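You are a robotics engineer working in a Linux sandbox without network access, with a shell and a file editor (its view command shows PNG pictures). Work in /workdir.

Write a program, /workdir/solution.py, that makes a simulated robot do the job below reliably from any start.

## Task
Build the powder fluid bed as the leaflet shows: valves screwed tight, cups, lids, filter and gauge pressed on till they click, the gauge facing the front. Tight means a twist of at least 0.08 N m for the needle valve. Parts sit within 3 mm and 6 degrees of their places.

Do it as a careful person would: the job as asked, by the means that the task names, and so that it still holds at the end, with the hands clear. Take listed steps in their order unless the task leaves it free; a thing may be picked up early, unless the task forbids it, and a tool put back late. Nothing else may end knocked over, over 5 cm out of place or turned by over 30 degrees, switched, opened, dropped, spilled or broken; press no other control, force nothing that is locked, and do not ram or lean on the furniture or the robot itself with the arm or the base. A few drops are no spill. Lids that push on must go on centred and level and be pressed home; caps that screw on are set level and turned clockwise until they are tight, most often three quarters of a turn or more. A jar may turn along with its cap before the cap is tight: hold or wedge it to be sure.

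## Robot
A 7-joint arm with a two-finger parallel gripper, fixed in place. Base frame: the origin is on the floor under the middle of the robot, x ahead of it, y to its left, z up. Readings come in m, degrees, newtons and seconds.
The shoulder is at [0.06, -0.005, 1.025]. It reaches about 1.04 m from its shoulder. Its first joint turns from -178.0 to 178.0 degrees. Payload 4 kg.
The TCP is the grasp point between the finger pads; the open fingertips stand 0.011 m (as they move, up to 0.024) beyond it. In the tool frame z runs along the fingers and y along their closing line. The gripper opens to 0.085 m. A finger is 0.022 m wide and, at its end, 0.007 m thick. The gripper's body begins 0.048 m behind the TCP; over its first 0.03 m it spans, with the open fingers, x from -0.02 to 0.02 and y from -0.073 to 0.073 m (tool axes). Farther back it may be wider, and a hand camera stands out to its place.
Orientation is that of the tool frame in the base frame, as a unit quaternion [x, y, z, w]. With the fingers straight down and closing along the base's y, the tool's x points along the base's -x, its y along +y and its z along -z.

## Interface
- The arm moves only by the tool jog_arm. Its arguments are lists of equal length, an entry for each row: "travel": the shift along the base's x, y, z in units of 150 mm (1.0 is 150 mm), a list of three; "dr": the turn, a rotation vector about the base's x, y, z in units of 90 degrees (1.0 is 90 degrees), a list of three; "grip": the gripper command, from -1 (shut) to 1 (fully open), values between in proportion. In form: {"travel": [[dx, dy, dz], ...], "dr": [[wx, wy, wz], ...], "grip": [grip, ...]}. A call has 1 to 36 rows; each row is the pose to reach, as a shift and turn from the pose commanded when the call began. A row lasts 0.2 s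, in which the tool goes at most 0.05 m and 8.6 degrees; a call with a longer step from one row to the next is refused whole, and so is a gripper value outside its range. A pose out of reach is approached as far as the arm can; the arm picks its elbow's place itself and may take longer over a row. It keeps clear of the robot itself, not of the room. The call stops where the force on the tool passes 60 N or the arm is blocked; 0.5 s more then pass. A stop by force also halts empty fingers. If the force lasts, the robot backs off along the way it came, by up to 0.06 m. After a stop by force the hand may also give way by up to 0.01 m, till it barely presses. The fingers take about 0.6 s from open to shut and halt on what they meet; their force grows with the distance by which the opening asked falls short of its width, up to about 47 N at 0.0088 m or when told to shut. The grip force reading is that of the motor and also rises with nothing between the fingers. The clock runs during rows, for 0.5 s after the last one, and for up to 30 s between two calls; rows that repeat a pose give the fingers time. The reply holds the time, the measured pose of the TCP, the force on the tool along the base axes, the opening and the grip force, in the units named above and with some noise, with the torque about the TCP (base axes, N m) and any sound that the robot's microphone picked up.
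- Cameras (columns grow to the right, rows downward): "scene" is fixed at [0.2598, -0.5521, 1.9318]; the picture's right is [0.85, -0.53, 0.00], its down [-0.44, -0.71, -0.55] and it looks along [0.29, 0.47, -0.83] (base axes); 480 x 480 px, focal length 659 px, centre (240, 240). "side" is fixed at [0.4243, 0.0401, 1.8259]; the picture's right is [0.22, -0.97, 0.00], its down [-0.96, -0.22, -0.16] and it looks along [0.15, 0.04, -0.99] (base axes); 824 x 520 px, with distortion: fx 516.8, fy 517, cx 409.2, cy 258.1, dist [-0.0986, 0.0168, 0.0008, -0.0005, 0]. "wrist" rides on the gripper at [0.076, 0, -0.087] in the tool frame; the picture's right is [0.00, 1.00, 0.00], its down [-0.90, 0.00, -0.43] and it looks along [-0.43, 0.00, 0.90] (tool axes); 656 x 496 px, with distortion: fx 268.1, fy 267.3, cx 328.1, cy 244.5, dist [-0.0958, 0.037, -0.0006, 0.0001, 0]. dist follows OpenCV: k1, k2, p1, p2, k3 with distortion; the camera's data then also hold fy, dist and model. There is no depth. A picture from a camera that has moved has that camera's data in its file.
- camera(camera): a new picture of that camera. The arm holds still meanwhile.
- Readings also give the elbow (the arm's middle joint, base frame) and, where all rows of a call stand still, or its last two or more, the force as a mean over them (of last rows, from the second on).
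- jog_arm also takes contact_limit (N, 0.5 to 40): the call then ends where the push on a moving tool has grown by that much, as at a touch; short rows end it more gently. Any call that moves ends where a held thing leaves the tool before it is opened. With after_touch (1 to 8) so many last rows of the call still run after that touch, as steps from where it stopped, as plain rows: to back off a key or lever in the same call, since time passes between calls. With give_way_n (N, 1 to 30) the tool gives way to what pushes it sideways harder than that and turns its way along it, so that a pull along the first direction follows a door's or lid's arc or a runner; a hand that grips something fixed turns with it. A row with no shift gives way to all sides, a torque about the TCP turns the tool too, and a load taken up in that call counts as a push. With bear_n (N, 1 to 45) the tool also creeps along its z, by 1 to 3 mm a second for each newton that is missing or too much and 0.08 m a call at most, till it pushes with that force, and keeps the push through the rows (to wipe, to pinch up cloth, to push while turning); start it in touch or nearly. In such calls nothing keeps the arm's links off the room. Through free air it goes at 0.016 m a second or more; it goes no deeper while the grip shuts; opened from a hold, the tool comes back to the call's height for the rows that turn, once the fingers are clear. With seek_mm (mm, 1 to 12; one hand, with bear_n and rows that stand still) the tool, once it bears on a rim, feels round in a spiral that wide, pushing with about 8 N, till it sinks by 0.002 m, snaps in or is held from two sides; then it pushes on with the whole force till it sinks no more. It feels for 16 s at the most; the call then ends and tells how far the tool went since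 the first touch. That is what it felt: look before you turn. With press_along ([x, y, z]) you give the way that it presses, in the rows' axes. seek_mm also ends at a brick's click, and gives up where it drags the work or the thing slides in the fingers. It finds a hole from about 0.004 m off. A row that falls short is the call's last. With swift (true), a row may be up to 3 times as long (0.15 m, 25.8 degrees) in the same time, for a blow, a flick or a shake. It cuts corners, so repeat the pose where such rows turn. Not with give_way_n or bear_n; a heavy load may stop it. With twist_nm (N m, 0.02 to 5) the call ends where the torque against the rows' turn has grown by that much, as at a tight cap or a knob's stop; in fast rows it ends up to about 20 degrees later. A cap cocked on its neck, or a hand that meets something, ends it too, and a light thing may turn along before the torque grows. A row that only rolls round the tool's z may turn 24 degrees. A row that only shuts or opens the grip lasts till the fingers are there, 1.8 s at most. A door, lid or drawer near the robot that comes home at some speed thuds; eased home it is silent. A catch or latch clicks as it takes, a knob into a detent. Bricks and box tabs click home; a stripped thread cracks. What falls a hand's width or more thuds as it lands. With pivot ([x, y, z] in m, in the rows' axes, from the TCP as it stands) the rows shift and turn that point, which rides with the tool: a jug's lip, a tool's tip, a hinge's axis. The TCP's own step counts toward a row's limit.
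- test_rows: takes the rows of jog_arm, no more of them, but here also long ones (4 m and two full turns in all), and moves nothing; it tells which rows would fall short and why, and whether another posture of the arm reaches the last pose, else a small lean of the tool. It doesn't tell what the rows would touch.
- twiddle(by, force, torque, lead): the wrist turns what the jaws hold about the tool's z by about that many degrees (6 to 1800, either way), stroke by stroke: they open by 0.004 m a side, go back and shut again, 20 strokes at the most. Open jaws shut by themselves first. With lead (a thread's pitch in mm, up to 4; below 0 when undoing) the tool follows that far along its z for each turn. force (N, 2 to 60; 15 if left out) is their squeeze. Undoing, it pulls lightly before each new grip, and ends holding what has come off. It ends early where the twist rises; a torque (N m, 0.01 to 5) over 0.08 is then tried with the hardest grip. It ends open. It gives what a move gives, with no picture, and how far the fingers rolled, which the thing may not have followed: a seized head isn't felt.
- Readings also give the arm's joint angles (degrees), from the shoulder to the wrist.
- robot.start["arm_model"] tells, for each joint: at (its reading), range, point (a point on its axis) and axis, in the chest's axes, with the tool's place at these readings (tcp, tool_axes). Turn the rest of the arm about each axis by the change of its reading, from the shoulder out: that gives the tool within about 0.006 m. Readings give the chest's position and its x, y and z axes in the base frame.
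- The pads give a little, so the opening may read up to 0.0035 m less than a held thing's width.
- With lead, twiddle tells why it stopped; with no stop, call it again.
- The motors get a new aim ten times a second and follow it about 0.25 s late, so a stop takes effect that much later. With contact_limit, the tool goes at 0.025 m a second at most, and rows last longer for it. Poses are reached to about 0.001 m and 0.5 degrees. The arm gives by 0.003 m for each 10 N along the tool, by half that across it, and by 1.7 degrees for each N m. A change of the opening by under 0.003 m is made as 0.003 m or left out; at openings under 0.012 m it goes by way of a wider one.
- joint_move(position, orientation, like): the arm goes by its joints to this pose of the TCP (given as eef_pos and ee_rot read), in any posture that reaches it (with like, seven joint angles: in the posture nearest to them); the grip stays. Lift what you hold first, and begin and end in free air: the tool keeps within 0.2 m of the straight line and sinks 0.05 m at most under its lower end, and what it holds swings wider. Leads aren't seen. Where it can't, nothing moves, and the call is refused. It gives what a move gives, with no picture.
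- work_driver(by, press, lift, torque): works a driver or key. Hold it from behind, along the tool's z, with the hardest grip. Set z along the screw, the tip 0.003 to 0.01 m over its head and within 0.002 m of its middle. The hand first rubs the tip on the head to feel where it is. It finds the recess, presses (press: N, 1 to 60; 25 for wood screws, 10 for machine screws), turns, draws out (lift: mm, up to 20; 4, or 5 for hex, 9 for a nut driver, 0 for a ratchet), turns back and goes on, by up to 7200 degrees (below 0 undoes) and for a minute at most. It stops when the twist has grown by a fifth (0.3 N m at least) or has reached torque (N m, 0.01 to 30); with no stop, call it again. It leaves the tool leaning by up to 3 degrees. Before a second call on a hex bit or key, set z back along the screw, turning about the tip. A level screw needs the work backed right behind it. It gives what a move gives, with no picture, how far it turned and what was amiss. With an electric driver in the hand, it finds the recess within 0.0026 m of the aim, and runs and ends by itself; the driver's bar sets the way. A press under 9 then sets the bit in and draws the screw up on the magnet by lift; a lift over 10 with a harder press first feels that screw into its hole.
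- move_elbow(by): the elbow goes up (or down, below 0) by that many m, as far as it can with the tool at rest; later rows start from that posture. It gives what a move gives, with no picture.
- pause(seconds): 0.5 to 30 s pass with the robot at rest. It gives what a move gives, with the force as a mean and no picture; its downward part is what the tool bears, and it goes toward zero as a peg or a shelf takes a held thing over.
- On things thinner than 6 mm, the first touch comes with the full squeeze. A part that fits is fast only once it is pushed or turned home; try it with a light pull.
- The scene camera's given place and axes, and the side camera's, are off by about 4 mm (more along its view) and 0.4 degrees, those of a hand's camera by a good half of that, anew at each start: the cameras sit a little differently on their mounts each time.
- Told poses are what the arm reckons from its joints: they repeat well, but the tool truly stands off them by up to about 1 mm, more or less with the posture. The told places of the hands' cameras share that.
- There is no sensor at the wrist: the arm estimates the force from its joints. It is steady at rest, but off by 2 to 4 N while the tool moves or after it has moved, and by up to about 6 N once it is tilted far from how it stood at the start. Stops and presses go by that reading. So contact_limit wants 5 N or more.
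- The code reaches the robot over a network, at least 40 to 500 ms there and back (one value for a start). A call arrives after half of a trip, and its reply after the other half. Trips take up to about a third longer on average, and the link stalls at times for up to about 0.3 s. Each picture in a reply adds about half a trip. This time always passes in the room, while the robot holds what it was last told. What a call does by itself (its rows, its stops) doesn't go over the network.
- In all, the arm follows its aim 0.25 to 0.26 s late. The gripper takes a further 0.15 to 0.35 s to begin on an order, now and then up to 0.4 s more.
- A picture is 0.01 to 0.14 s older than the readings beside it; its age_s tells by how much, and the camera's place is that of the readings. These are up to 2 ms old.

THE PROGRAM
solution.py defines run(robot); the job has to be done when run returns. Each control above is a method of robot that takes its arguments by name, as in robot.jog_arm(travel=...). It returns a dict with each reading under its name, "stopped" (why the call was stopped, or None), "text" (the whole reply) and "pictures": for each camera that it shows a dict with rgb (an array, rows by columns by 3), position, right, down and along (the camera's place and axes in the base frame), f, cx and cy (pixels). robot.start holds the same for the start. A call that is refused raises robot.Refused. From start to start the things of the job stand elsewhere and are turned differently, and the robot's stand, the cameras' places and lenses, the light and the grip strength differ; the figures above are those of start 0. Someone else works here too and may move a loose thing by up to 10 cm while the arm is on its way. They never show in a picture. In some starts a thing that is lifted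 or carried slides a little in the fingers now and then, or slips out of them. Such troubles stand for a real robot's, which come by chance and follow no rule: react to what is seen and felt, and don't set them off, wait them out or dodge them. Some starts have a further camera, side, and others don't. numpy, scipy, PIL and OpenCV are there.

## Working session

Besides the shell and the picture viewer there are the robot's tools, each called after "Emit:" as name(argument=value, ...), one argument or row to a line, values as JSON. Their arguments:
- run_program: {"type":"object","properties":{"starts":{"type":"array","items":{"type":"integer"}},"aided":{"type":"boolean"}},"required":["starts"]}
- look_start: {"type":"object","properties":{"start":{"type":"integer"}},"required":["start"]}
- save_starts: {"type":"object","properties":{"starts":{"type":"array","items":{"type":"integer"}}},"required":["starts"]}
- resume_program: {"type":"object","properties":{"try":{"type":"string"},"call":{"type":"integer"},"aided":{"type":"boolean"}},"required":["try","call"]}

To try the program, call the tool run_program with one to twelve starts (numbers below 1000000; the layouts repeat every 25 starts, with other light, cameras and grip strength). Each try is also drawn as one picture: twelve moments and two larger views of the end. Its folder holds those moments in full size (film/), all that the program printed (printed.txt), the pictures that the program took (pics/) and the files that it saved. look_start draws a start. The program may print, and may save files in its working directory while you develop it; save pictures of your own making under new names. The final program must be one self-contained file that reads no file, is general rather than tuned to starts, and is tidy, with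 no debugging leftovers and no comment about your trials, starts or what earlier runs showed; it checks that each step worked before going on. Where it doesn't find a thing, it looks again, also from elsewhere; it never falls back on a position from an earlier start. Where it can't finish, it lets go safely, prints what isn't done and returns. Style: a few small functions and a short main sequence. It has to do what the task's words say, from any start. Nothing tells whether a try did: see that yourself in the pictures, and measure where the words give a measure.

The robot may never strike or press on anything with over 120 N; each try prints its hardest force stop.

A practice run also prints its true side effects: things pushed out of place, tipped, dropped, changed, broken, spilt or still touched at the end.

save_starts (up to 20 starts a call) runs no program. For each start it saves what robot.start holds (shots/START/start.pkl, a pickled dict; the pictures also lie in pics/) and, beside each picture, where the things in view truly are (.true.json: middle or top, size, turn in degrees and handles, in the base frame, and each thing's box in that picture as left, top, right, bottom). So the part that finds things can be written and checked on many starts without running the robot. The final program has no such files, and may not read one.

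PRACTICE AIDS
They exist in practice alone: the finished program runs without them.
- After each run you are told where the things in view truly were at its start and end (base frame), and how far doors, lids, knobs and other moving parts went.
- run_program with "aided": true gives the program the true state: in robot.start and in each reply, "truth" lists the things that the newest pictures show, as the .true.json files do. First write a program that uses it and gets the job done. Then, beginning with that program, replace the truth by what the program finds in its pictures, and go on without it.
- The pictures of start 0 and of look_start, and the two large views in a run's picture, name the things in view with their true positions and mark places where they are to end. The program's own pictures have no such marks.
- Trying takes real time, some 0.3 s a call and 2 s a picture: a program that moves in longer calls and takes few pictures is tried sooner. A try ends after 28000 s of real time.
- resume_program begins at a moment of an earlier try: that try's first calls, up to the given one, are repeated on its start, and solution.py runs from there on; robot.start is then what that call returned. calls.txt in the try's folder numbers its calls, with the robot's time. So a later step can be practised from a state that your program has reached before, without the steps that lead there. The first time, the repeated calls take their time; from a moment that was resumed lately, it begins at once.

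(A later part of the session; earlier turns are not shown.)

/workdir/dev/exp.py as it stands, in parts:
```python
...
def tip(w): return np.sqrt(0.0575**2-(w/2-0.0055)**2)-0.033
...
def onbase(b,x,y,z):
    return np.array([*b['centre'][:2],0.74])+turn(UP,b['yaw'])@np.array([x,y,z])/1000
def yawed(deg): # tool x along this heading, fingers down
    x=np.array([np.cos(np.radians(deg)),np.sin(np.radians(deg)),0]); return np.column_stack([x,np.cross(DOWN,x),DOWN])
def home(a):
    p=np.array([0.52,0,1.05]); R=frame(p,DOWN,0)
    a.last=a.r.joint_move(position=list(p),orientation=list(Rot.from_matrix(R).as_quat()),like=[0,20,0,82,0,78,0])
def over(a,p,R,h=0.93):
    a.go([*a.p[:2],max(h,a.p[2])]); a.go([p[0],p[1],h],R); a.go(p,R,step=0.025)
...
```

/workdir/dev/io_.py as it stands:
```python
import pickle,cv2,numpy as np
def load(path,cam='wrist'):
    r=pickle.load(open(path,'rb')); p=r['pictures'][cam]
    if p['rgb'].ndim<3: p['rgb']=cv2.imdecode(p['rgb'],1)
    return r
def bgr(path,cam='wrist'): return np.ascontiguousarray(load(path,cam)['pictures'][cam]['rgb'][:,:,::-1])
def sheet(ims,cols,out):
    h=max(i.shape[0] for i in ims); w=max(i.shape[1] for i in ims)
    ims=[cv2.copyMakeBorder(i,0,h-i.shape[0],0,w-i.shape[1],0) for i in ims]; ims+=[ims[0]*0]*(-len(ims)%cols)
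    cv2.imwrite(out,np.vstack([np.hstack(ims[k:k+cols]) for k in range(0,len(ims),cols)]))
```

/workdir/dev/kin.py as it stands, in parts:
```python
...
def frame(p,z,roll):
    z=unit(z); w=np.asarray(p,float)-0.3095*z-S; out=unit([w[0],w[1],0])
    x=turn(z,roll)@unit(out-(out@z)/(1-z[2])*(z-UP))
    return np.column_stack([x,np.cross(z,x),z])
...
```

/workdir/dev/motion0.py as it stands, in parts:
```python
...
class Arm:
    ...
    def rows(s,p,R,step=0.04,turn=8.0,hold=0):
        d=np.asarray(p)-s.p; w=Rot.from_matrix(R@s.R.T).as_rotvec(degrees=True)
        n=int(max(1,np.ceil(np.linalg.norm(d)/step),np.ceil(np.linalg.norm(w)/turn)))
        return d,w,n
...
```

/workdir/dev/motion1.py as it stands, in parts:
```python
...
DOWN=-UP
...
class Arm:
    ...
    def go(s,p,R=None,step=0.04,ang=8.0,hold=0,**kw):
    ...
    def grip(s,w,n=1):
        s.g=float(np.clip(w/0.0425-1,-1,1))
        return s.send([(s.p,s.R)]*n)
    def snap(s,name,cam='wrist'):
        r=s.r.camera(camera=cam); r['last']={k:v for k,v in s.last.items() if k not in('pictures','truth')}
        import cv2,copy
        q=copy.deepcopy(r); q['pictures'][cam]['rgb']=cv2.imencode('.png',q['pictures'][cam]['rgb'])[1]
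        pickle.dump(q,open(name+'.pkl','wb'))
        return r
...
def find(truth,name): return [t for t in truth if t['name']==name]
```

```bash
cd /workdir; cat runs/007_start18/printed.txt | cut -c1-220 | head -30; cat runs/007_start18/calls.txt | cut -c1-150 | head -40; python3 - <<'E'
import sys; sys.path.insert(0,'dev')
from io_ import *
sheet([bgr(f'runs/007_start18/{n}.pkl') for n in ('v1','v2','v3','w5')],2,'v/a.png')
E
```

```text
at: t=16.4 p=[0.5407, -0.1897, 0.7976] F=[0.7, -0.3, 0.6] T=[0.16, 0.18, 0.07] w=0.0415 gf=0.1 stop=None 
grip: t=18.7 p=[0.5407, -0.1896, 0.7981] F=[0.7, 0.2, 0.5] T=[0.1, 0.18, 0.07] w=0.0259 gf=41.0 stop=None [0.71, 0.09, 0.44]
over: t=26.3 p=[0.5643, 0.1423, 0.8252] F=[-1.2, -0.5, -1.5] T=[0.1, -0.27, 0.04] w=0.0259 gf=40.2 stop=None [-1.25, -0.49, -1.53]
down0: t=28.2 p=[0.5642, 0.1424, 0.823] F=[-0.2, -0.5, -0.2] T=[0.14, -0.07, -0.02] w=0.0259 gf=40.7 stop=None [-0.19, -0.46, -0.27]
down1: t=29.9 p=[0.5641, 0.1425, 0.8206] F=[2.1, 0.9, -0.4] T=[-0.06, 0.35, -0.04] w=0.0259 gf=41.0 stop=None [1.93, 1.0, -0.44]
down2: t=31.6 p=[0.5636, 0.1421, 0.8198] F=[0.7, -0.2, -0.4] T=[0.02, 0.16, 0.04] w=0.0259 gf=41.3 stop=None [0.77, -0.16, -0.36]
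down3: t=33.5 p=[0.5636, 0.1422, 0.8182] F=[-1.9, -2.2, 3.6] T=[-0.02, 0.29, 0.02] w=0.0259 gf=41.3 stop=None [-1.87, -2.27, 3.63]
down4: t=35.6 p=[0.5635, 0.1421, 0.8133] F=[-0.9, -2.4, -0.1] T=[0.06, 0.31, 0.03] w=0.0259 gf=40.8 stop=None [-0.96, -2.33, -0.09]
down5: t=37.0 p=[0.5635, 0.1421, 0.8133] F=[-1.7, -3.5, 0.0] T=[0.07, 0.3, 0.03] w=0.0259 gf=41.0 stop=None [-1.79, -3.45, 0.12]
STOP stopped in row 4: the force on the tool changed by as much as was asked; the commanded pose now lies on the row's line, as far along as the tool got
down6: t=38.6 p=[0.5634, 0.1421, 0.8133] F=[0.2, -1.9, -1.1] T=[0.15, 0.28, 0.02] w=0.0259 gf=41.0 stop=stopped in row 4: the force on the tool changed by as much as was asked; the commanded pose now lies on the row's li
    | stopped in row 4: the force on the tool changed by as much as was asked; the commanded pose now lies on the row's line, as far along as the tool got
{'name': 'needle valve', 'centre': [0.564, 0.142, 0.787], 'size': [0.026, 0.026, 0.034], 'yaw': -165.0, 'tilt': 0, 'foot_top_z': [0.77, 0.804]}
tw: t=48.4 p=[0.5641, 0.1425, 0.8126] F=[0.1, -2.3, 0.3] T=[0.32, 0.05, 0.03] w=0.0384 gf=0.2 stop=None [0.17, -2.34, 0.37]
    | fingers rolled: 180.0
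    | strokes: 2
[{'name': 'needle valve', 'centre': [0.564, 0.142, 0.786], 'size': [0.026, 0.026, 0.034], 'yaw': 15.0, 'tilt': 0, 'foot_top_z': [0.769, 0.803]}]
tw: t=73.1 p=[0.5643, 0.1425, 0.8125] F=[0.7, -0.3, -0.4] T=[0.08, 0.12, -0.02] w=0.0384 gf=0.1 stop=None [0.75, -0.4, -0.46]
    | fingers rolled: 180.0
    | strokes: 3
[{'name': 'needle valve', 'centre': [0.564, 0.142, 0.786], 'size': [0.026, 0.026, 0.034], 'yaw': -165.0, 'tilt': 0, 'foot_top_z': [0.769, 0.803]}]
tw: t=98.2 p=[0.5637, 0.1423, 0.8123] F=[0.6, -0.3, -0.6] T=[0.14, 0.03, -0.03] w=0.0384 gf=0.1 stop=None [0.69, -0.37, -0.59]
    | fingers rolled: 180.0
    | strokes: 3
[{'name': 'needle valve', 'centre': [0.564, 0.142, 0.785], 'size': [0.026, 0.026, 0.034], 'yaw': 15.0, 'tilt': 0, 'foot_top_z': [0.768, 0.802]}]
tw: t=123.2 p=[0.5639, 0.1423, 0.8119] F=[-2.0, -1.3, -1.1] T=[0.25, -0.33, -0.04] w=0.0384 gf=0.0 stop=None [-1.89, -1.36, -1.09]
    | fingers rolled: 180.0
    | strokes: 3
[{'name': 'needle valve', 'centre': [0.564, 0.142, 0.785], 'size': [0.026, 0.026, 0.034], 'yaw': -166.0, 'tilt': 0, 'foot_top_z': [0.768, 0.802]}]
tw: t=147.9 p=[0.5637, 0.1425, 0.8116] F=[0.5, -0.4, 0.1] T=[0.1, 0.2, 0.01] w=0.0384 gf=0.0 stop=None [0.49, -0.46, 0.11]
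1 9.1 s joint_move
2 11.0 s jog_arm
3 11.9 s jog_arm
4 14.5 s jog_arm
5 16.4 s jog_arm
6 16.6 s camera
7 18.7 s jog_arm
8 18.9 s camera
9 20.5 s jog_arm
10 23.1 s jog_arm
11 24.8 s jog_arm
12 25.0 s camera
13 26.3 s pause
14 28.2 s jog_arm
15 29.9 s jog_arm
16 31.6 s jog_arm
17 33.5 s jog_arm
18 35.6 s jog_arm
19 37.0 s jog_arm
20 38.6 s jog_arm
21 38.8 s camera
22 39.1 s camera
23 48.4 s twiddle
24 48.5 s camera
25 73.1 s twiddle
26 73.3 s camera
27 98.2 s twiddle
28 98.3 s camera
29 123.2 s twiddle
30 123.4 s camera
31 147.9 s twiddle
32 148.3 s camera
33 179.4 s twiddle
34 179.6 s camera
35 181.0 s jog_arm
36 181.2 s camera
```

View /workdir/v/a.png

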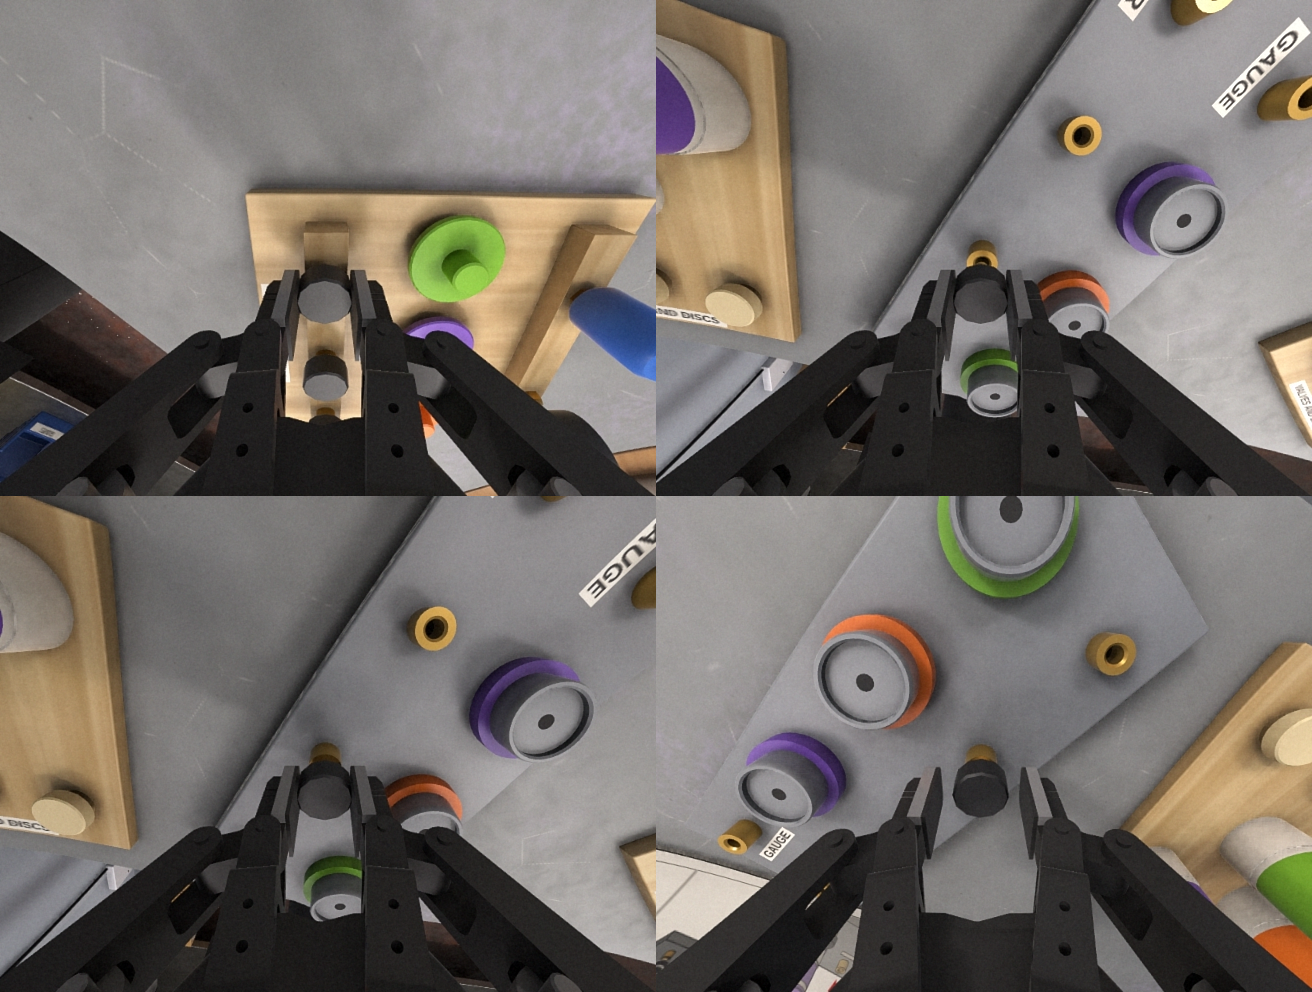

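```bash
cd /workdir
cat > solution.py <<'E'
import sys; sys.path.insert(0,'/workdir/dev')
from exp import *
def run(robot):
    a=Arm(robot); a.last=robot.pause(seconds=0.5); a.g=a.last['width']/0.0425-1
    print(a.last['joint angles'], a.last['text'])
    def roll(deg,n=1,hold=3,**kw):
        a.last=robot.jog_arm(travel=[[0,0,0]]*(n+hold),dr=[[0,0,-deg/90*min(1,(k+1)/n)] for k in range(n+hold)],grip=[a.g]*(n+hold),**kw); return a.last
    def yaw(): 
        t=[t for t in robot.camera(camera='wrist')['truth'] if t['name']=='needle valve' and t['centre'][1]>0][0]; return t['yaw'],t['foot_top_z']
    roll(-240,12); a.g=-1; roll(0); print(a.last['wrist_torque'],yaw())
    for k in range(40):
        r=roll(4); print(k*4+4,r['wrist_torque'][2],r['joint angles'][6],r['width'],yaw(),[l for l in r['text'].splitlines() if 'ound' in l or 'crack' in l])
E
```

```text
(no output)
```

Emit:
resume_program(
  try="007_start18",
  call=34,
  aided=true,
)

```text
start 18: the program ran to its end; ended at 259 s after 84 calls; force stops 0; side effects: wf valve1 is still touched; picture: runs/008_start18/film.png
truly, at the start (base frame, m): fluid bed base middle [0.579, 0.094, 0.765], turned 161.0 degrees; porous disc middle [0.466, 0.439, 0.763], turned 2.0 degrees; porous disc middle [0.467, 0.373, 0.763], turned 2.0 degrees; porous disc middle [0.469, 0.307, 0.763], turned 2.0 degrees; powder cup middle [0.605, 0.316, 0.788], turned -88.0 degrees; cup lid middle [0.562, -0.28, 0.765], turned -126.0 degrees; needle valve middle [0.541, -0.19, 0.772], turned -126.0 degrees; powder cup middle [0.602, 0.436, 0.788], turned -88.0 degrees; cup lid middle [0.523, -0.333, 0.765], turned -126.0 degrees; needle valve middle [0.506, -0.238, 0.772], turned -126.0 degrees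; powder cup middle [0.543, 0.375, 0.788], turned -88.0 degrees; cup lid middle [0.601, -0.226, 0.765], turned -126.0 degrees; needle valve middle [0.47, -0.287, 0.772], turned -126.0 degrees; air gauge middle [0.599, -0.362, 0.787], turned -126.0 degrees; air filter middle [0.652, -0.289, 0.788], turned -126.0 degrees; valve and lid board middle [0.561, -0.278, 0.753], turned -126.0 degrees
truly, at the end (base frame, m): fluid bed base middle [0.579, 0.094, 0.765], turned 161.0 degrees; porous disc middle [0.466, 0.439, 0.763], turned 2.0 degrees; porous disc middle [0.467, 0.373, 0.763], turned 2.0 degrees; porous disc middle [0.469, 0.307, 0.763], turned 2.0 degrees; powder cup middle [0.605, 0.316, 0.788], turned -88.0 degrees; cup lid middle [0.562, -0.28, 0.765], turned -126.0 degrees; needle valve middle [0.564, 0.142, 0.783], turned -165.0 degrees; powder cup middle [0.602, 0.436, 0.788], turned -88.0 degrees; cup lid middle [0.523, -0.333, 0.765], turned -126.0 degrees; needle valve middle [0.506, -0.238, 0.772], turned -126.0 degrees; powder cup middle [0.543, 0.375, 0.788], turned -88.0 degrees; cup lid middle [0.601, -0.226, 0.765], turned -126.0 degrees; needle valve middle [0.47, -0.287, 0.772], turned -126.0 degrees; air gauge middle [0.599, -0.362, 0.787], turned -126.0 degrees; air filter middle [0.652, -0.289, 0.788], turned -126.0 degrees; cup and disc board middle [0.535, 0.374, 0.749], turned -88.0 degrees
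[38.5, 48.2, 39.8, 89.5, -35.6, 55.6, -141.0] time: 180.9
eef_pos: [0.5637, 0.142, 0.8117]
ee_rot: [-0.227, 0.974, 0.002, 0.0]
contact_force: [0.3, -2.5, -1.1]
mean force: [0.36, -2.5, -1.06]
wrist_torque: [0.47, -0.08, 0.02]
width: 0.0384
gripper_force: 0.1
joint angles: [38.5, 48.2, 39.8, 89.5, -35.6, 55.6, -141.0]
elbow: [0.3121, 0.1909, 1.3019]
chest position: [0.0001, 0.0001, 1.0247]
chest axes: [[1.0, 0.0, 0.0], [0.0, 1.0, 0.0], [0.0, 0.0, 1.0]]
[0.01, 0.03, -0.06] (-156.0, [0.766, 0.8])
4 0.12 27.5 0.0259 (-160.0, [0.766, 0.8]) []
8 0.07 23.9 0.0259 (-164.0, [0.766, 0.8]) []
12 0.41 20.9 0.0259 (-165.0, [0.766, 0.8]) []
16 0.3 17.5 0.0259 (-165.0, [0.766, 0.8]) []
20 0.27 13.9 0.0257 (-165.0, [0.766, 0.8]) []
24 0.22 10.4 0.0252 (-165.0, [0.766, 0.8]) []
28 0.45 7.5 0.0252 (-165.0, [0.766, 0.8]) []
32 0.59 3.5 0.0257 (-165.0, [0.766, 0.8]) []
36 0.48 0.0 0.0257 (-165.0, [0.766, 0.8]) []
40 0.4 -3.5 0.0259 (-165.0, [0.766, 0.8]) []
44 0.3 -6.8 0.0259 (-165.0, [0.766, 0.8]) []
48 0.26 -10.1 0.0257 (-165.0, [0.766, 0.8]) []
52 0.15 -14.1 0.0257 (-165.0, [0.766, 0.8]) []
56 0.4 -17.1 0.0252 (-165.0, [0.766, 0.8]) []
60 0.59 -20.2 0.0252 (-165.0, [0.766, 0.8]) []
64 0.56 -24.0 0.0257 (-165.0, [0.766, 0.8]) []
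68 0.46 -27.7 0.0259 (-165.0, [0.766, 0.8]) []
72 0.4 -31.0 0.0259 (-165.0, [0.766, 0.8]) []
76 0.39 -34.5 0.0259 (-165.0, [0.766, 0.8]) []
80 0.33 -37.7 0.0257 (-165.0, [0.766, 0.8]) []
84 0.33 -41.0 0.0252 (-165.0, [0.766, 0.8]) []
88 0.61 -43.9 0.0252 (-165.0, [0.766, 0.8]) []
92 0.72 -46.8 0.0257 (-165.0, [0.766, 0.8]) []
96 0.58 -51.8 0.0257 (-165.0, [0.766, 0.8]) []
100 0.5 -54.8 0.0259 (-165.0, [0.766, 0.8]) []
104 0.37 -58.1 0.0259 (-165.0, [0.766, 0.8]) []
108 0.35 -61.6 0.0257 (-165.0, [0.766, 0.8]) []
112 0.28 -64.8 0.0257 (-165.0, [0.766, 0.8]) []
116 0.48 -67.6 0.0252 (-165.0, [0.766, 0.8]) []
120 0.67 -70.6 0.0252 (-165.0, [0.766, 0.8]) []
124 0.63 -73.9 0.0257 (-165.0, [0.766, 0.8]) []
128 0.47 -77.3 0.0259 (-165.0, [0.766, 0.8]) []
132 0.4 -80.5 0.0259 (-165.0, [0.766, 0.8]) []
136 0.38 -84.0 0.0259 (-165.0, [0.766, 0.8]) []
140 0.3 -88.0 0.0257 (-165.0, [0.766, 0.8]) []
144 0.3 -91.0 0.0252 (-165.0, [0.766, 0.8]) []
148 0.54 -94.2 0.0252 (-165.0, [0.766, 0.8]) []
152 0.68 -97.2 0.0257 (-165.0, [0.766, 0.8]) []
156 0.49 -100.3 0.0257 (-165.0, [0.766, 0.8]) []
160 0.49 -103.5 0.0259 (-165.0, [0.766, 0.8]) []
```

```bash
cd /workdir; cat $(ls -d runs/* | tail -1)/printed.txt | cut -c1-200
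```

```text
[38.5, 48.2, 39.8, 89.5, -35.6, 55.6, -141.0] time: 180.9
eef_pos: [0.5637, 0.142, 0.8117]
ee_rot: [-0.227, 0.974, 0.002, 0.0]
contact_force: [0.3, -2.5, -1.1]
mean force: [0.36, -2.5, -1.06]
wrist_torque: [0.47, -0.08, 0.02]
width: 0.0384
gripper_force: 0.1
joint angles: [38.5, 48.2, 39.8, 89.5, -35.6, 55.6, -141.0]
elbow: [0.3121, 0.1909, 1.3019]
chest position: [0.0001, 0.0001, 1.0247]
chest axes: [[1.0, 0.0, 0.0], [0.0, 1.0, 0.0], [0.0, 0.0, 1.0]]
[0.01, 0.03, -0.06] (-156.0, [0.766, 0.8])
4 0.12 27.5 0.0259 (-160.0, [0.766, 0.8]) []
8 0.07 23.9 0.0259 (-164.0, [0.766, 0.8]) []
12 0.41 20.9 0.0259 (-165.0, [0.766, 0.8]) []
16 0.3 17.5 0.0259 (-165.0, [0.766, 0.8]) []
20 0.27 13.9 0.0257 (-165.0, [0.766, 0.8]) []
24 0.22 10.4 0.0252 (-165.0, [0.766, 0.8]) []
28 0.45 7.5 0.0252 (-165.0, [0.766, 0.8]) []
32 0.59 3.5 0.0257 (-165.0, [0.766, 0.8]) []
36 0.48 0.0 0.0257 (-165.0, [0.766, 0.8]) []
40 0.4 -3.5 0.0259 (-165.0, [0.766, 0.8]) []
44 0.3 -6.8 0.0259 (-165.0, [0.766, 0.8]) []
48 0.26 -10.1 0.0257 (-165.0, [0.766, 0.8]) []
52 0.15 -14.1 0.0257 (-165.0, [0.766, 0.8]) []
56 0.4 -17.1 0.0252 (-165.0, [0.766, 0.8]) []
60 0.59 -20.2 0.0252 (-165.0, [0.766, 0.8]) []
64 0.56 -24.0 0.0257 (-165.0, [0.766, 0.8]) []
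68 0.46 -27.7 0.0259 (-165.0, [0.766, 0.8]) []
72 0.4 -31.0 0.0259 (-165.0, [0.766, 0.8]) []
76 0.39 -34.5 0.0259 (-165.0, [0.766, 0.8]) []
80 0.33 -37.7 0.0257 (-165.0, [0.766, 0.8]) []
84 0.33 -41.0 0.0252 (-165.0, [0.766, 0.8]) []
88 0.61 -43.9 0.0252 (-165.0, [0.766, 0.8]) []
92 0.72 -46.8 0.0257 (-165.0, [0.766, 0.8]) []
96 0.58 -51.8 0.0257 (-165.0, [0.766, 0.8]) []
100 0.5 -54.8 0.0259 (-165.0, [0.766, 0.8]) []
104 0.37 -58.1 0.0259 (-165.0, [0.766, 0.8]) []
108 0.35 -61.6 0.0257 (-165.0, [0.766, 0.8]) []
112 0.28 -64.8 0.0257 (-165.0, [0.766, 0.8]) []
116 0.48 -67.6 0.0252 (-165.0, [0.766, 0.8]) []
120 0.67 -70.6 0.0252 (-165.0, [0.766, 0.8]) []
124 0.63 -73.9 0.0257 (-165.0, [0.766, 0.8]) []
128 0.47 -77.3 0.0259 (-165.0, [0.766, 0.8]) []
132 0.4 -80.5 0.0259 (-165.0, [0.766, 0.8]) []
136 0.38 -84.0 0.0259 (-165.0, [0.766, 0.8]) []
140 0.3 -88.0 0.0257 (-165.0, [0.766, 0.8]) []
144 0.3 -91.0 0.0252 (-165.0, [0.766, 0.8]) []
148 0.54 -94.2 0.0252 (-165.0, [0.766, 0.8]) []
152 0.68 -97.2 0.0257 (-165.0, [0.766, 0.8]) []
156 0.49 -100.3 0.0257 (-165.0, [0.766, 0.8]) []
160 0.49 -103.5 0.0259 (-165.0, [0.766, 0.8]) []
```

```bash
cd /workdir
cat >> dev/exp.py <<'E'
def brief(tag,r):
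    known=('time','eef_pos','ee_rot','contact_force','wrist_torque','width','gripper_force','joint angles','elbow','chest','joints allow','mean force')
    print(tag,'p',np.round(np.array(r['eef_pos'])*1000,1).tolist(),'F',r.get('mean force',r['contact_force']),'w',r['width'],[l[:150] for l in r['text'].splitlines() if not l.startswith(known)] or '')
def rel(a,d,n=1,hold=2,**kw):
    d=np.array(d,float)/0.15
    a.last=a.r.jog_arm(travel=[list(d*min(1,(k+1)/n)) for k in range(n+hold)],dr=[[0,0,0]]*(n+hold),grip=[a.g]*(n+hold),**kw); return a.last
def where(a,name,p):
    T=[t for t in a.r.camera(camera='wrist')['truth'] if t['name']==name]
    t=min(T,key=lambda t:np.hypot(*(np.array(t['centre'][:2])-p[:2]))) if T else None
    return t and (t['centre'],t['foot_top_z'],t['tilt'],t['yaw'])
def settle(a,p):
    for _ in range(4):
        if np.linalg.norm(a.p-p)<0.0004: break
        rel(a,p-a.p)
def pick(a,t,width,tipz,roll=0,squeeze=0.0,R=None,room=0.016):
    p=np.array([*t['centre'][:2],t['foot_top_z'][0]+tipz+tip(width)]); R=frame(p,DOWN,roll) if R is None else R
    a.grip(width+room); over(a,p,R); settle(a,p); brief('grip '+t['name'],a.grip(squeeze)); print('   gf',a.last['gripper_force'])
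    return tipz+tip(width)
E
cat > solution.py <<'E'
import sys; sys.path.insert(0,'/workdir/dev')
from exp import *
def press(a,name,q,R,steps,dz=0.001,fmax=45):
    over(a,q,R,0.96); settle(a,q); brief('over',a.last); a.snap(name[-4:].strip()+'0')
    for k in range(steps):
        r=rel(a,[0,0,-dz]); brief(f'  {k}',r)
        if r['contact_force'][2]>fmax or 'click' in r['text']: break
    print('  held',where(a,name,q)); a.snap(name[-4:].strip()+'1')
def leave(a,name,w):
    q=a.p; a.grip(w); brief('open',a.last); rel(a,[0,0,0.05],3); print('  left',where(a,name,q)); a.snap(name[-4:].strip()+'2')
def run(robot):
    a=Arm(robot); T=robot.start['truth']; b=find(T,'fluid bed base')[0]; home(a)
    d=sorted(find(T,'porous disc'),key=lambda t:t['centre'][1])[0]
    h=pick(a,d,0.0336,0.005,90); q=onbase(b,116,30,52)+[0,0,h]; R=frame(q,DOWN,0)
    press(a,'porous disc',q,R,9,fmax=8); leave(a,'porous disc',0.044)
    c=sorted(find(T,'powder cup'),key=lambda t:t['centre'][0])[0]
    h=pick(a,c,0.0496,0.045,20,room=0.02); q=onbase(b,116,30,53)+[0,0,h]; R=frame(q,DOWN,0)
    over(a,q+[0,0,0.01],R,0.96); a.go(q,R)
    press2=lambda n,q,R,s,dz: press(a,n,q,R,s,dz)
    settle(a,q); a.snap('cup0')
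    for k in range(24):
        r=rel(a,[0,0,-0.0015]); brief(f'  {k}',r)
        if r['contact_force'][2]>45 or 'click' in r['text']: break
    print('  held',where(a,'powder cup',q)); a.snap('cup1'); leave(a,'powder cup',0.065)
    l=sorted(find(T,'cup lid'),key=lambda t:-t['centre'][1])[0]
    h=pick(a,l,0.0174,0.0135,0); q=onbase(b,116,30,33.3+72+3)+[0,0,h]; R=frame(q,DOWN,0)
    press(a,'cup lid',q,R,20,0.0015); leave(a,'cup lid',0.03)
    f=find(T,'air filter')[0]
    h=pick(a,f,0.0278,0.035,R=yawed(-126+90)); q=onbase(b,-130,-36,41)+[0,0,h]; R=yawed(161-90)
    press(a,'air filter',q,R,22,0.0015); leave(a,'air filter',0.04)
    g=find(T,'air gauge')[0]
    h=pick(a,g,0.02,0.035,R=yawed(-126+180)); q=onbase(b,-130,35,41)+[0,0,h]; R=yawed(161-180)
    press(a,'air gauge',q,R,22,0.0015); leave(a,'air gauge',0.032)
E
```

```text
(no output)
```

Emit:
run_program(
  starts=[18],
  aided=true,
)

```text
start 18: the program ran to its end; ended at 288 s after 207 calls; force stops 0; side effects: none; picture: runs/009_start18/film.png
truly, at the start (base frame, m): fluid bed base middle [0.579, 0.094, 0.765], turned 161.0 degrees; porous disc middle [0.466, 0.439, 0.763], turned 2.0 degrees; porous disc middle [0.467, 0.373, 0.763], turned 2.0 degrees; porous disc middle [0.469, 0.307, 0.763], turned 2.0 degrees; powder cup middle [0.605, 0.316, 0.788], turned -88.0 degrees; cup lid middle [0.562, -0.28, 0.765], turned -126.0 degrees; needle valve middle [0.541, -0.19, 0.772], turned -126.0 degrees; powder cup middle [0.602, 0.436, 0.788], turned -88.0 degrees; cup lid middle [0.523, -0.333, 0.765], turned -126.0 degrees; needle valve middle [0.506, -0.238, 0.772], turned -126.0 degrees; powder cup middle [0.543, 0.375, 0.788], turned -88.0 degrees; cup lid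 middle [0.601, -0.226, 0.765], turned -126.0 degrees; needle valve middle [0.47, -0.287, 0.772], turned -126.0 degrees; air gauge middle [0.599, -0.362, 0.787], turned -126.0 degrees; air filter middle [0.652, -0.289, 0.788], turned -126.0 degrees; valve and lid board middle [0.561, -0.278, 0.753], turned -126.0 degrees
truly, at the end (base frame, m): fluid bed base middle [0.579, 0.094, 0.765], turned 161.0 degrees; porous disc middle [0.466, 0.439, 0.763], turned 2.0 degrees; porous disc middle [0.467, 0.373, 0.763], turned 2.0 degrees; porous disc middle [0.461, 0.103, 0.791], turned 70.0 degrees; powder cup middle [0.605, 0.316, 0.788], turned -88.0 degrees; cup lid middle [0.562, -0.279, 0.765], turned -126.0 degrees; needle valve middle [0.541, -0.189, 0.772], turned -126.0 degrees; powder cup middle [0.602, 0.436, 0.788], turned -88.0 degrees; cup lid middle [0.523, -0.332, 0.765], turned -126.0 degrees; needle valve middle [0.505, -0.238, 0.772], turned -126.0 degrees; powder cup middle [0.461, 0.103, 0.81], turned -92.0 degrees; cup lid middle [0.461, 0.103, 0.853], turned -90.0 degrees; needle valve middle [0.47, -0.286, 0.772], turned -126.0 degrees; air gauge middle [0.689, 0.02, 0.799], turned 161.0 degrees; air filter middle [0.712, 0.086, 0.801], turned -20.0 degrees; fluid bed leaflet middle [0.874, 0.073, 0.873], turned -92.0 degrees
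, 86.3, 826.7] F [-3.6, -0.88, 7.35] w 0.0281 
  12 p [711.9, 86.3, 826.7] F [-4.64, -1.06, 9.93] w 0.0281 
  13 p [711.9, 86.3, 826.7] F [-5.17, -1.1, 11.28] w 0.0281 
  14 p [712.0, 86.3, 826.6] F [-6.21, -1.28, 13.84] w 0.0281 
  15 p [712.0, 86.3, 826.6] F [-6.76, -1.38, 15.32] w 0.0281 
  16 p [712.0, 86.4, 826.6] F [-7.81, -1.54, 17.87] w 0.0281 
  17 p [712.0, 86.4, 826.6] F [-8.4, -1.64, 19.32] w 0.0281 
  18 p [712.0, 86.4, 826.6] F [-9.42, -1.84, 21.82] w 0.0281 
  19 p [712.1, 86.4, 826.5] F [-10.04, -1.91, 23.31] w 0.0281 
  20 p [712.1, 86.4, 826.5] F [-11.02, -2.08, 25.68] w 0.0281 
  21 p [712.2, 86.5, 826.4] F [-11.42, -2.09, 26.96] w 0.0281 
  held ([0.712, 0.087, 0.801], [0.767, 0.834], 1, -19.0)
open p [712.1, 86.5, 826.7] F [2.07, -0.14, -0.41] w 0.0403 
  left ([0.712, 0.086, 0.801], [0.767, 0.834], 0, -20.0)
grip air gauge p [598.5, -361.9, 814.9] F [1.73, -1.3, 1.08] w 0.0199 
   gf 40.8
over p [690.7, 18.4, 840.5] F [1.07, -1.43, -0.55] w 0.0199 
  0 p [690.6, 18.7, 840.1] F [0.79, -1.23, 0.71] w 0.0199 
  1 p [689.7, 18.9, 838.8] F [0.49, -0.05, 2.24] w 0.0199 
  2 p [689.6, 19.3, 838.3] F [-1.74, 0.36, 4.67] w 0.0199 
  3 p [689.6, 19.2, 838.3] F [-2.33, 0.99, 5.66] w 0.0199 
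  4 p [689.4, 19.5, 831.4] F [-0.64, 0.23, -2.17] w 0.0199 
  5 p [689.4, 19.4, 830.7] F [-1.39, 0.41, -0.61] w 0.0199 
  6 p [689.5, 19.6, 830.2] F [-2.38, 0.36, 0.42] w 0.0199 
  7 p [689.5, 19.6, 830.2] F [-2.71, 0.62, 1.88] w 0.0199 
  8 p [689.5, 19.7, 829.8] F [-3.75, 0.66, 4.54] w 0.0199 
  9 p [689.5, 19.7, 829.8] F [-4.27, 0.63, 6.01] w 0.0199 
  10 p [689.6, 19.8, 829.8] F [-5.26, 0.58, 8.75] w 0.0199 
  11 p [689.6, 19.8, 829.7] F [-5.83, 0.56, 10.25] w 0.0199 
  12 p [689.6, 19.8, 829.7] F [-6.93, 0.5, 13.03] w 0.0199 
  13 p [689.6, 19.8, 829.7] F [-7.46, 0.47, 14.51] w 0.0199 
  14 p [689.7, 19.8, 829.6] F [-8.36, 0.46, 17.14] w 0.0199 
  15 p [689.7, 19.8, 829.6] F [-8.87, 0.42, 18.69] w 0.0199 
  16 p [689.7, 19.7, 829.5] F [-9.36, 0.43, 20.12] w 0.0199 
  17 p [689.3, 20.0, 828.7] F [-11.92, 0.69, 22.31] w 0.0199 ['heard: snap']
  18 p [689.3, 20.0, 828.7] F [-12.09, 0.68, 24.28] w 0.0199 
  19 p [689.3, 20.0, 828.7] F [-12.69, 0.67, 25.85] w 0.0199 
  20 p [689.3, 20.0, 828.6] F [-13.76, 0.63, 28.46] w 0.0199 
  21 p [689.3, 20.0, 828.6] F [-14.29, 0.79, 29.32] w 0.0199 
  held ([0.689, 0.02, 0.799], [0.766, 0.831], 0, 161.0)
open p [689.3, 20.0, 828.6] F [1.28, -1.42, -0.12] w 0.0319 
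  left ([0.689, 0.02, 0.799], [0.766, 0.831], 0, 161.0)
```

```bash
cd /workdir; cat $(ls -d runs/* | tail -1)/printed.txt | cut -c1-200
```

```text
grip porous disc p [469.0, 307.3, 786.5] F [0.03, -1.17, -1.47] w 0.0336 
   gf 41.0
over p [459.5, 103.3, 820.4] F [2.7, 0.0, -0.3] w 0.0336 
  0 p [459.6, 103.3, 820.1] F [2.66, 0.41, -0.13] w 0.0336 
  1 p [459.8, 103.3, 818.5] F [2.58, 0.48, -0.54] w 0.0336 
  2 p [459.6, 103.3, 817.6] F [1.47, -0.54, -0.24] w 0.0336 
  3 p [459.7, 103.1, 816.5] F [1.94, -0.44, -0.73] w 0.0336 
  4 p [459.6, 103.3, 815.5] F [1.09, -0.61, -0.47] w 0.0336 
  5 p [459.7, 103.2, 814.5] F [0.82, -0.64, -1.09] w 0.0336 
  6 p [459.8, 103.1, 814.5] F [0.52, -0.89, 1.11] w 0.0336 
  7 p [459.9, 103.1, 814.5] F [0.18, -0.98, 3.74] w 0.0336 
  8 p [459.9, 103.1, 814.5] F [-0.28, -1.16, 5.92] w 0.0336 
  held ([0.46, 0.103, 0.791], [0.786, 0.796], 0, 70.0)
open p [459.7, 103.0, 814.5] F [1.01, -0.53, -1.07] w 0.0439 
  left ([0.46, 0.103, 0.791], [0.786, 0.796], 0, 70.0)
grip powder cup p [542.9, 374.8, 818.5] F [0.25, -0.94, -0.44] w 0.0487 
   gf 40.7
  0 p [460.1, 103.1, 858.0] F [1.36, -2.11, -1.85] w 0.0487 
  1 p [459.9, 103.0, 856.3] F [0.88, -2.47, -1.68] w 0.0487 
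  2 p [460.0, 103.4, 854.7] F [0.67, -2.05, -1.68] w 0.0487 
  3 p [459.8, 103.1, 853.5] F [0.21, -1.93, -0.85] w 0.0487 
  4 p [459.9, 103.1, 851.7] F [-0.2, -1.09, -0.82] w 0.0487 
  5 p [459.9, 103.1, 850.6] F [0.53, -1.19, -1.05] w 0.0487 
  6 p [459.9, 102.9, 849.0] F [0.25, -0.94, -1.22] w 0.0487 
  7 p [460.1, 102.9, 847.6] F [0.87, -1.43, -1.19] w 0.0487 
  8 p [460.0, 102.9, 846.1] F [0.88, -1.46, -0.99] w 0.0487 
  9 p [460.1, 102.9, 844.4] F [0.47, -1.67, -0.95] w 0.0487 
  10 p [459.9, 102.8, 843.5] F [0.38, -1.13, -0.88] w 0.0487 
  11 p [459.6, 103.2, 842.2] F [0.74, -1.45, 1.1] w 0.0487 
  12 p [459.7, 103.1, 842.2] F [0.32, -1.55, 4.08] w 0.0487 
  13 p [459.9, 103.1, 842.1] F [-0.6, -1.86, 8.12] w 0.0487 
  14 p [459.8, 103.2, 842.1] F [-0.26, -2.74, 10.26] w 0.0487 
  15 p [460.0, 103.1, 842.0] F [-2.17, -2.37, 14.55] w 0.0487 
  16 p [459.9, 103.1, 842.0] F [-1.81, -3.21, 16.65] w 0.0487 
  17 p [459.9, 103.2, 842.0] F [-2.2, -3.43, 18.64] w 0.0487 
  18 p [460.1, 103.2, 841.8] F [-3.02, -3.54, 22.55] w 0.0487 
  19 p [459.6, 102.7, 840.9] F [-3.71, -3.86, 23.28] w 0.0487 ['heard: snap']
  20 p [459.7, 102.7, 840.9] F [-6.03, -3.73, 27.7] w 0.0487 
  21 p [459.7, 102.7, 840.8] F [-6.51, -3.83, 29.81] w 0.0487 
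  22 p [460.7, 102.8, 837.0] F [-4.16, -4.22, 26.71] w 0.0487 
  23 p [460.7, 102.8, 837.0] F [-5.29, -4.05, 29.79] w 0.0487 
  held ([0.46, 0.103, 0.81], [0.774, 0.847], 0, -92.0)
open p [460.7, 102.8, 836.9] F [1.19, -1.0, 0.34] w 0.0655 
  left ([0.46, 0.103, 0.81], [0.774, 0.846], 0, -92.0)
grip cup lid p [600.0, -225.5, 789.5] F [0.71, -0.66, -0.57] w 0.0175 
   gf 40.8
over p [460.6, 103.5, 886.9] F [-0.31, 0.19, -0.9] w 0.0173 
  0 p [460.2, 103.2, 885.4] F [-0.02, 0.35, 0.19] w 0.0173 
  1 p [460.0, 103.1, 885.2] F [-0.79, -0.05, 3.15] w 0.0173 
  2 p [459.7, 102.9, 884.9] F [-1.46, -0.36, 5.22] w 0.0173 
  3 p [459.2, 102.5, 884.4] F [-1.81, -0.78, 6.82] w 0.0173 
  4 p [459.1, 102.4, 884.1] F [-2.88, -1.84, 10.11] w 0.0173 
  5 p [459.2, 102.5, 880.6] F [-1.09, -1.32, 5.08] w 0.0173 ['heard: snap']
  6 p [459.1, 102.4, 880.6] F [-1.69, -1.43, 8.4] w 0.0173 
  7 p [459.1, 102.4, 880.6] F [-2.81, -1.81, 12.46] w 0.0173 
  8 p [459.1, 102.4, 880.6] F [-3.38, -2.02, 14.62] w 0.0173 
  9 p [459.1, 102.4, 880.6] F [-4.47, -2.37, 18.62] w 0.0173 
  10 p [459.0, 102.4, 880.6] F [-5.1, -2.58, 20.83] w 0.0173 
  11 p [459.0, 102.4, 880.5] F [-6.27, -2.88, 24.93] w 0.0173 
  12 p [459.0, 102.4, 880.5] F [-6.91, -3.05, 27.04] w 0.0173 
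  13 p [459.3, 102.5, 879.3] F [-7.52, -3.28, 28.93] w 0.0173 
  14 p [459.7, 102.7, 877.8] F [-7.35, -3.05, 28.88] w 0.0173 
  15 p [459.7, 102.8, 877.3] F [-7.04, -2.98, 29.79] w 0.0173 
  16 p [460.0, 102.6, 876.2] F [-7.05, -2.96, 30.91] w 0.0173 
  17 p [460.1, 102.6, 876.1] F [-7.7, -3.14, 32.79] w 0.0173 
  18 p [460.1, 102.6, 876.0] F [-8.74, -3.47, 37.21] w 0.0173 
  19 p [460.1, 102.6, 876.0] F [-9.25, -3.67, 39.39] w 0.0173 
  held ([0.46, 0.103, 0.853], [0.84, 0.867], 0, -90.0)
open p [460.0, 102.6, 876.0] F [0.57, -0.73, -0.05] w 0.03 
  left ([0.46, 0.103, 0.853], [0.84, 0.867], 0, -90.0)
grip air filter p [651.7, -289.1, 814.3] F [0.29, -1.17, -0.17] w 0.0281 
   gf 41.5
over p [713.6, 87.0, 839.6] F [0.38, -1.19, -0.35] w 0.0281 
  0 p [712.8, 86.1, 838.7] F [1.02, -0.8, -0.24] w 0.0281 
  1 p [713.2, 86.0, 837.0] F [0.38, -0.44, 0.38] w 0.0281 
  2 p [713.1, 86.2, 836.4] F [-0.19, -0.85, 1.82] w 0.0281 
  3 p [712.7, 86.3, 836.0] F [-1.24, -1.15, 4.03] w 0.0281 
  4 p [712.7, 86.1, 835.4] F [-3.65, -1.74, 7.05] w 0.0281 
  5 p [712.7, 86.1, 835.4] F [-4.31, -1.86, 8.32] w 0.0281 
  6 p [712.1, 86.2, 828.0] F [-2.26, -0.86, 2.16] w 0.0281 
  7 p [712.0, 86.3, 827.3] F [-1.47, -0.41, 1.08] w 0.0281 
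  8 p [712.0, 86.3, 826.8] F [-1.49, -0.52, 1.64] w 0.0281 
  9 p [711.9, 86.3, 826.8] F [-2.05, -0.64, 3.32] w 0.0281 
  10 p [711.9, 86.3, 826.8] F [-3.12, -0.82, 6.0] w 0.0281 
  11 p [711.9, 86.3, 826.7] F [-3.6, -0.88, 7.35] w 0.0281 
  12 p [711.9, 86.3, 826.7] F [-4.64, -1.06, 9.93] w 0.0281 
  13 p [711.9, 86.3, 826.7] F [-5.17, -1.1, 11.28] w 0.0281 
  14 p [712.0, 86.3, 826.6] F [-6.21, -1.28, 13.84] w 0.0281 
  15 p [712.0, 86.3, 826.6] F [-6.76, -1.38, 15.32] w 0.0281 
  16 p [712.0, 86.4, 826.6] F [-7.81, -1.54, 17.87] w 0.0281 
  17 p [712.0, 86.4, 826.6] F [-8.4, -1.64, 19.32] w 0.0281 
  18 p [712.0, 86.4, 826.6] F [-9.42, -1.84, 21.82] w 0.0281 
  19 p [712.1, 86.4, 826.5] F [-10.04, -1.91, 23.31] w 0.0281 
  20 p [712.1, 86.4, 826.5] F [-11.02, -2.08, 25.68] w 0.0281 
  21 p [712.2, 86.5, 826.4] F [-11.42, -2.09, 26.96] w 0.0281 
  held ([0.712, 0.087, 0.801], [0.767, 0.834], 1, -19.0)
open p [712.1, 86.5, 826.7] F [2.07, -0.14, -0.41] w 0.0403 
  left ([0.712, 0.086, 0.801], [0.767, 0.834], 0, -20.0)
grip air gauge p [598.5, -361.9, 814.9] F [1.73, -1.3, 1.08] w 0.0199 
   gf 40.8
over p [690.7, 18.4, 840.5] F [1.07, -1.43, -0.55] w 0.0199 
  0 p [690.6, 18.7, 840.1] F [0.79, -1.23, 0.71] w 0.0199 
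  1 p [689.7, 18.9, 838.8] F [0.49, -0.05, 2.24] w 0.0199 
  2 p [689.6, 19.3, 838.3] F [-1.74, 0.36, 4.67] w 0.0199 
  3 p [689.6, 19.2, 838.3] F [-2.33, 0.99, 5.66] w 0.0199 
  4 p [689.4, 19.5, 831.4] F [-0.64, 0.23, -2.17] w 0.0199 
  5 p [689.4, 19.4, 830.7] F [-1.39, 0.41, -0.61] w 0.0199 
  6 p [689.5, 19.6, 830.2] F [-2.38, 0.36, 0.42] w 0.0199 
  7 p [689.5, 19.6, 830.2] F [-2.71, 0.62, 1.88] w 0.0199 
  8 p [689.5, 19.7, 829.8] F [-3.75, 0.66, 4.54] w 0.0199 
  9 p [689.5, 19.7, 829.8] F [-4.27, 0.63, 6.01] w 0.0199 
  10 p [689.6, 19.8, 829.8] F [-5.26, 0.58, 8.75] w 0.0199 
  11 p [689.6, 19.8, 829.7] F [-5.83, 0.56, 10.25] w 0.0199 
  12 p [689.6, 19.8, 829.7] F [-6.93, 0.5, 13.03] w 0.0199 
  13 p [689.6, 19.8, 829.7] F [-7.46, 0.47, 14.51] w 0.0199 
  14 p [689.7, 19.8, 829.6] F [-8.36, 0.46, 17.14] w 0.0199 
  15 p [689.7, 19.8, 829.6] F [-8.87, 0.42, 18.69] w 0.0199 
  16 p [689.7, 19.7, 829.5] F [-9.36, 0.43, 20.12] w 0.0199 
  17 p [689.3, 20.0, 828.7] F [-11.92, 0.69, 22.31] w 0.0199 ['heard: snap']
  18 p [689.3, 20.0, 828.7] F [-12.09, 0.68, 24.28] w 0.0199 
  19 p [689.3, 20.0, 828.7] F [-12.69, 0.67, 25.85] w 0.0199 
  20 p [689.3, 20.0, 828.6] F [-13.76, 0.63, 28.46] w 0.0199 
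  21 p [689.3, 20.0, 828.6] F [-14.29, 0.79, 29.32] w 0.0199 
  held ([0.689, 0.02, 0.799], [0.766, 0.831], 0, 161.0)
open p [689.3, 20.0, 828.6] F [1.28, -1.42, -0.12] w 0.0319 
  left ([0.689, 0.02, 0.799], [0.766, 0.831], 0, 161.0)
```

```bash
cd /workdir
python3 - <<'E'
import sys; sys.path.insert(0,'dev')
from io_ import *
import glob; print(sorted(f.split('/')[-1] for f in glob.glob('runs/009_start18/*.pkl')))
sheet([bgr(f'runs/009_start18/{n}.pkl')[40:430,100:556] for n in ('disc0','cup0','lid0','lter0','auge0','auge2')],3,'v/a.png')
E
```

```text
['auge0.pkl', 'auge1.pkl', 'auge2.pkl', 'cup0.pkl', 'cup1.pkl', 'cup2.pkl', 'disc0.pkl', 'disc1.pkl', 'disc2.pkl', 'lid0.pkl', 'lid1.pkl', 'lid2.pkl', 'lter0.pkl', 'lter1.pkl', 'lter2.pkl']
```

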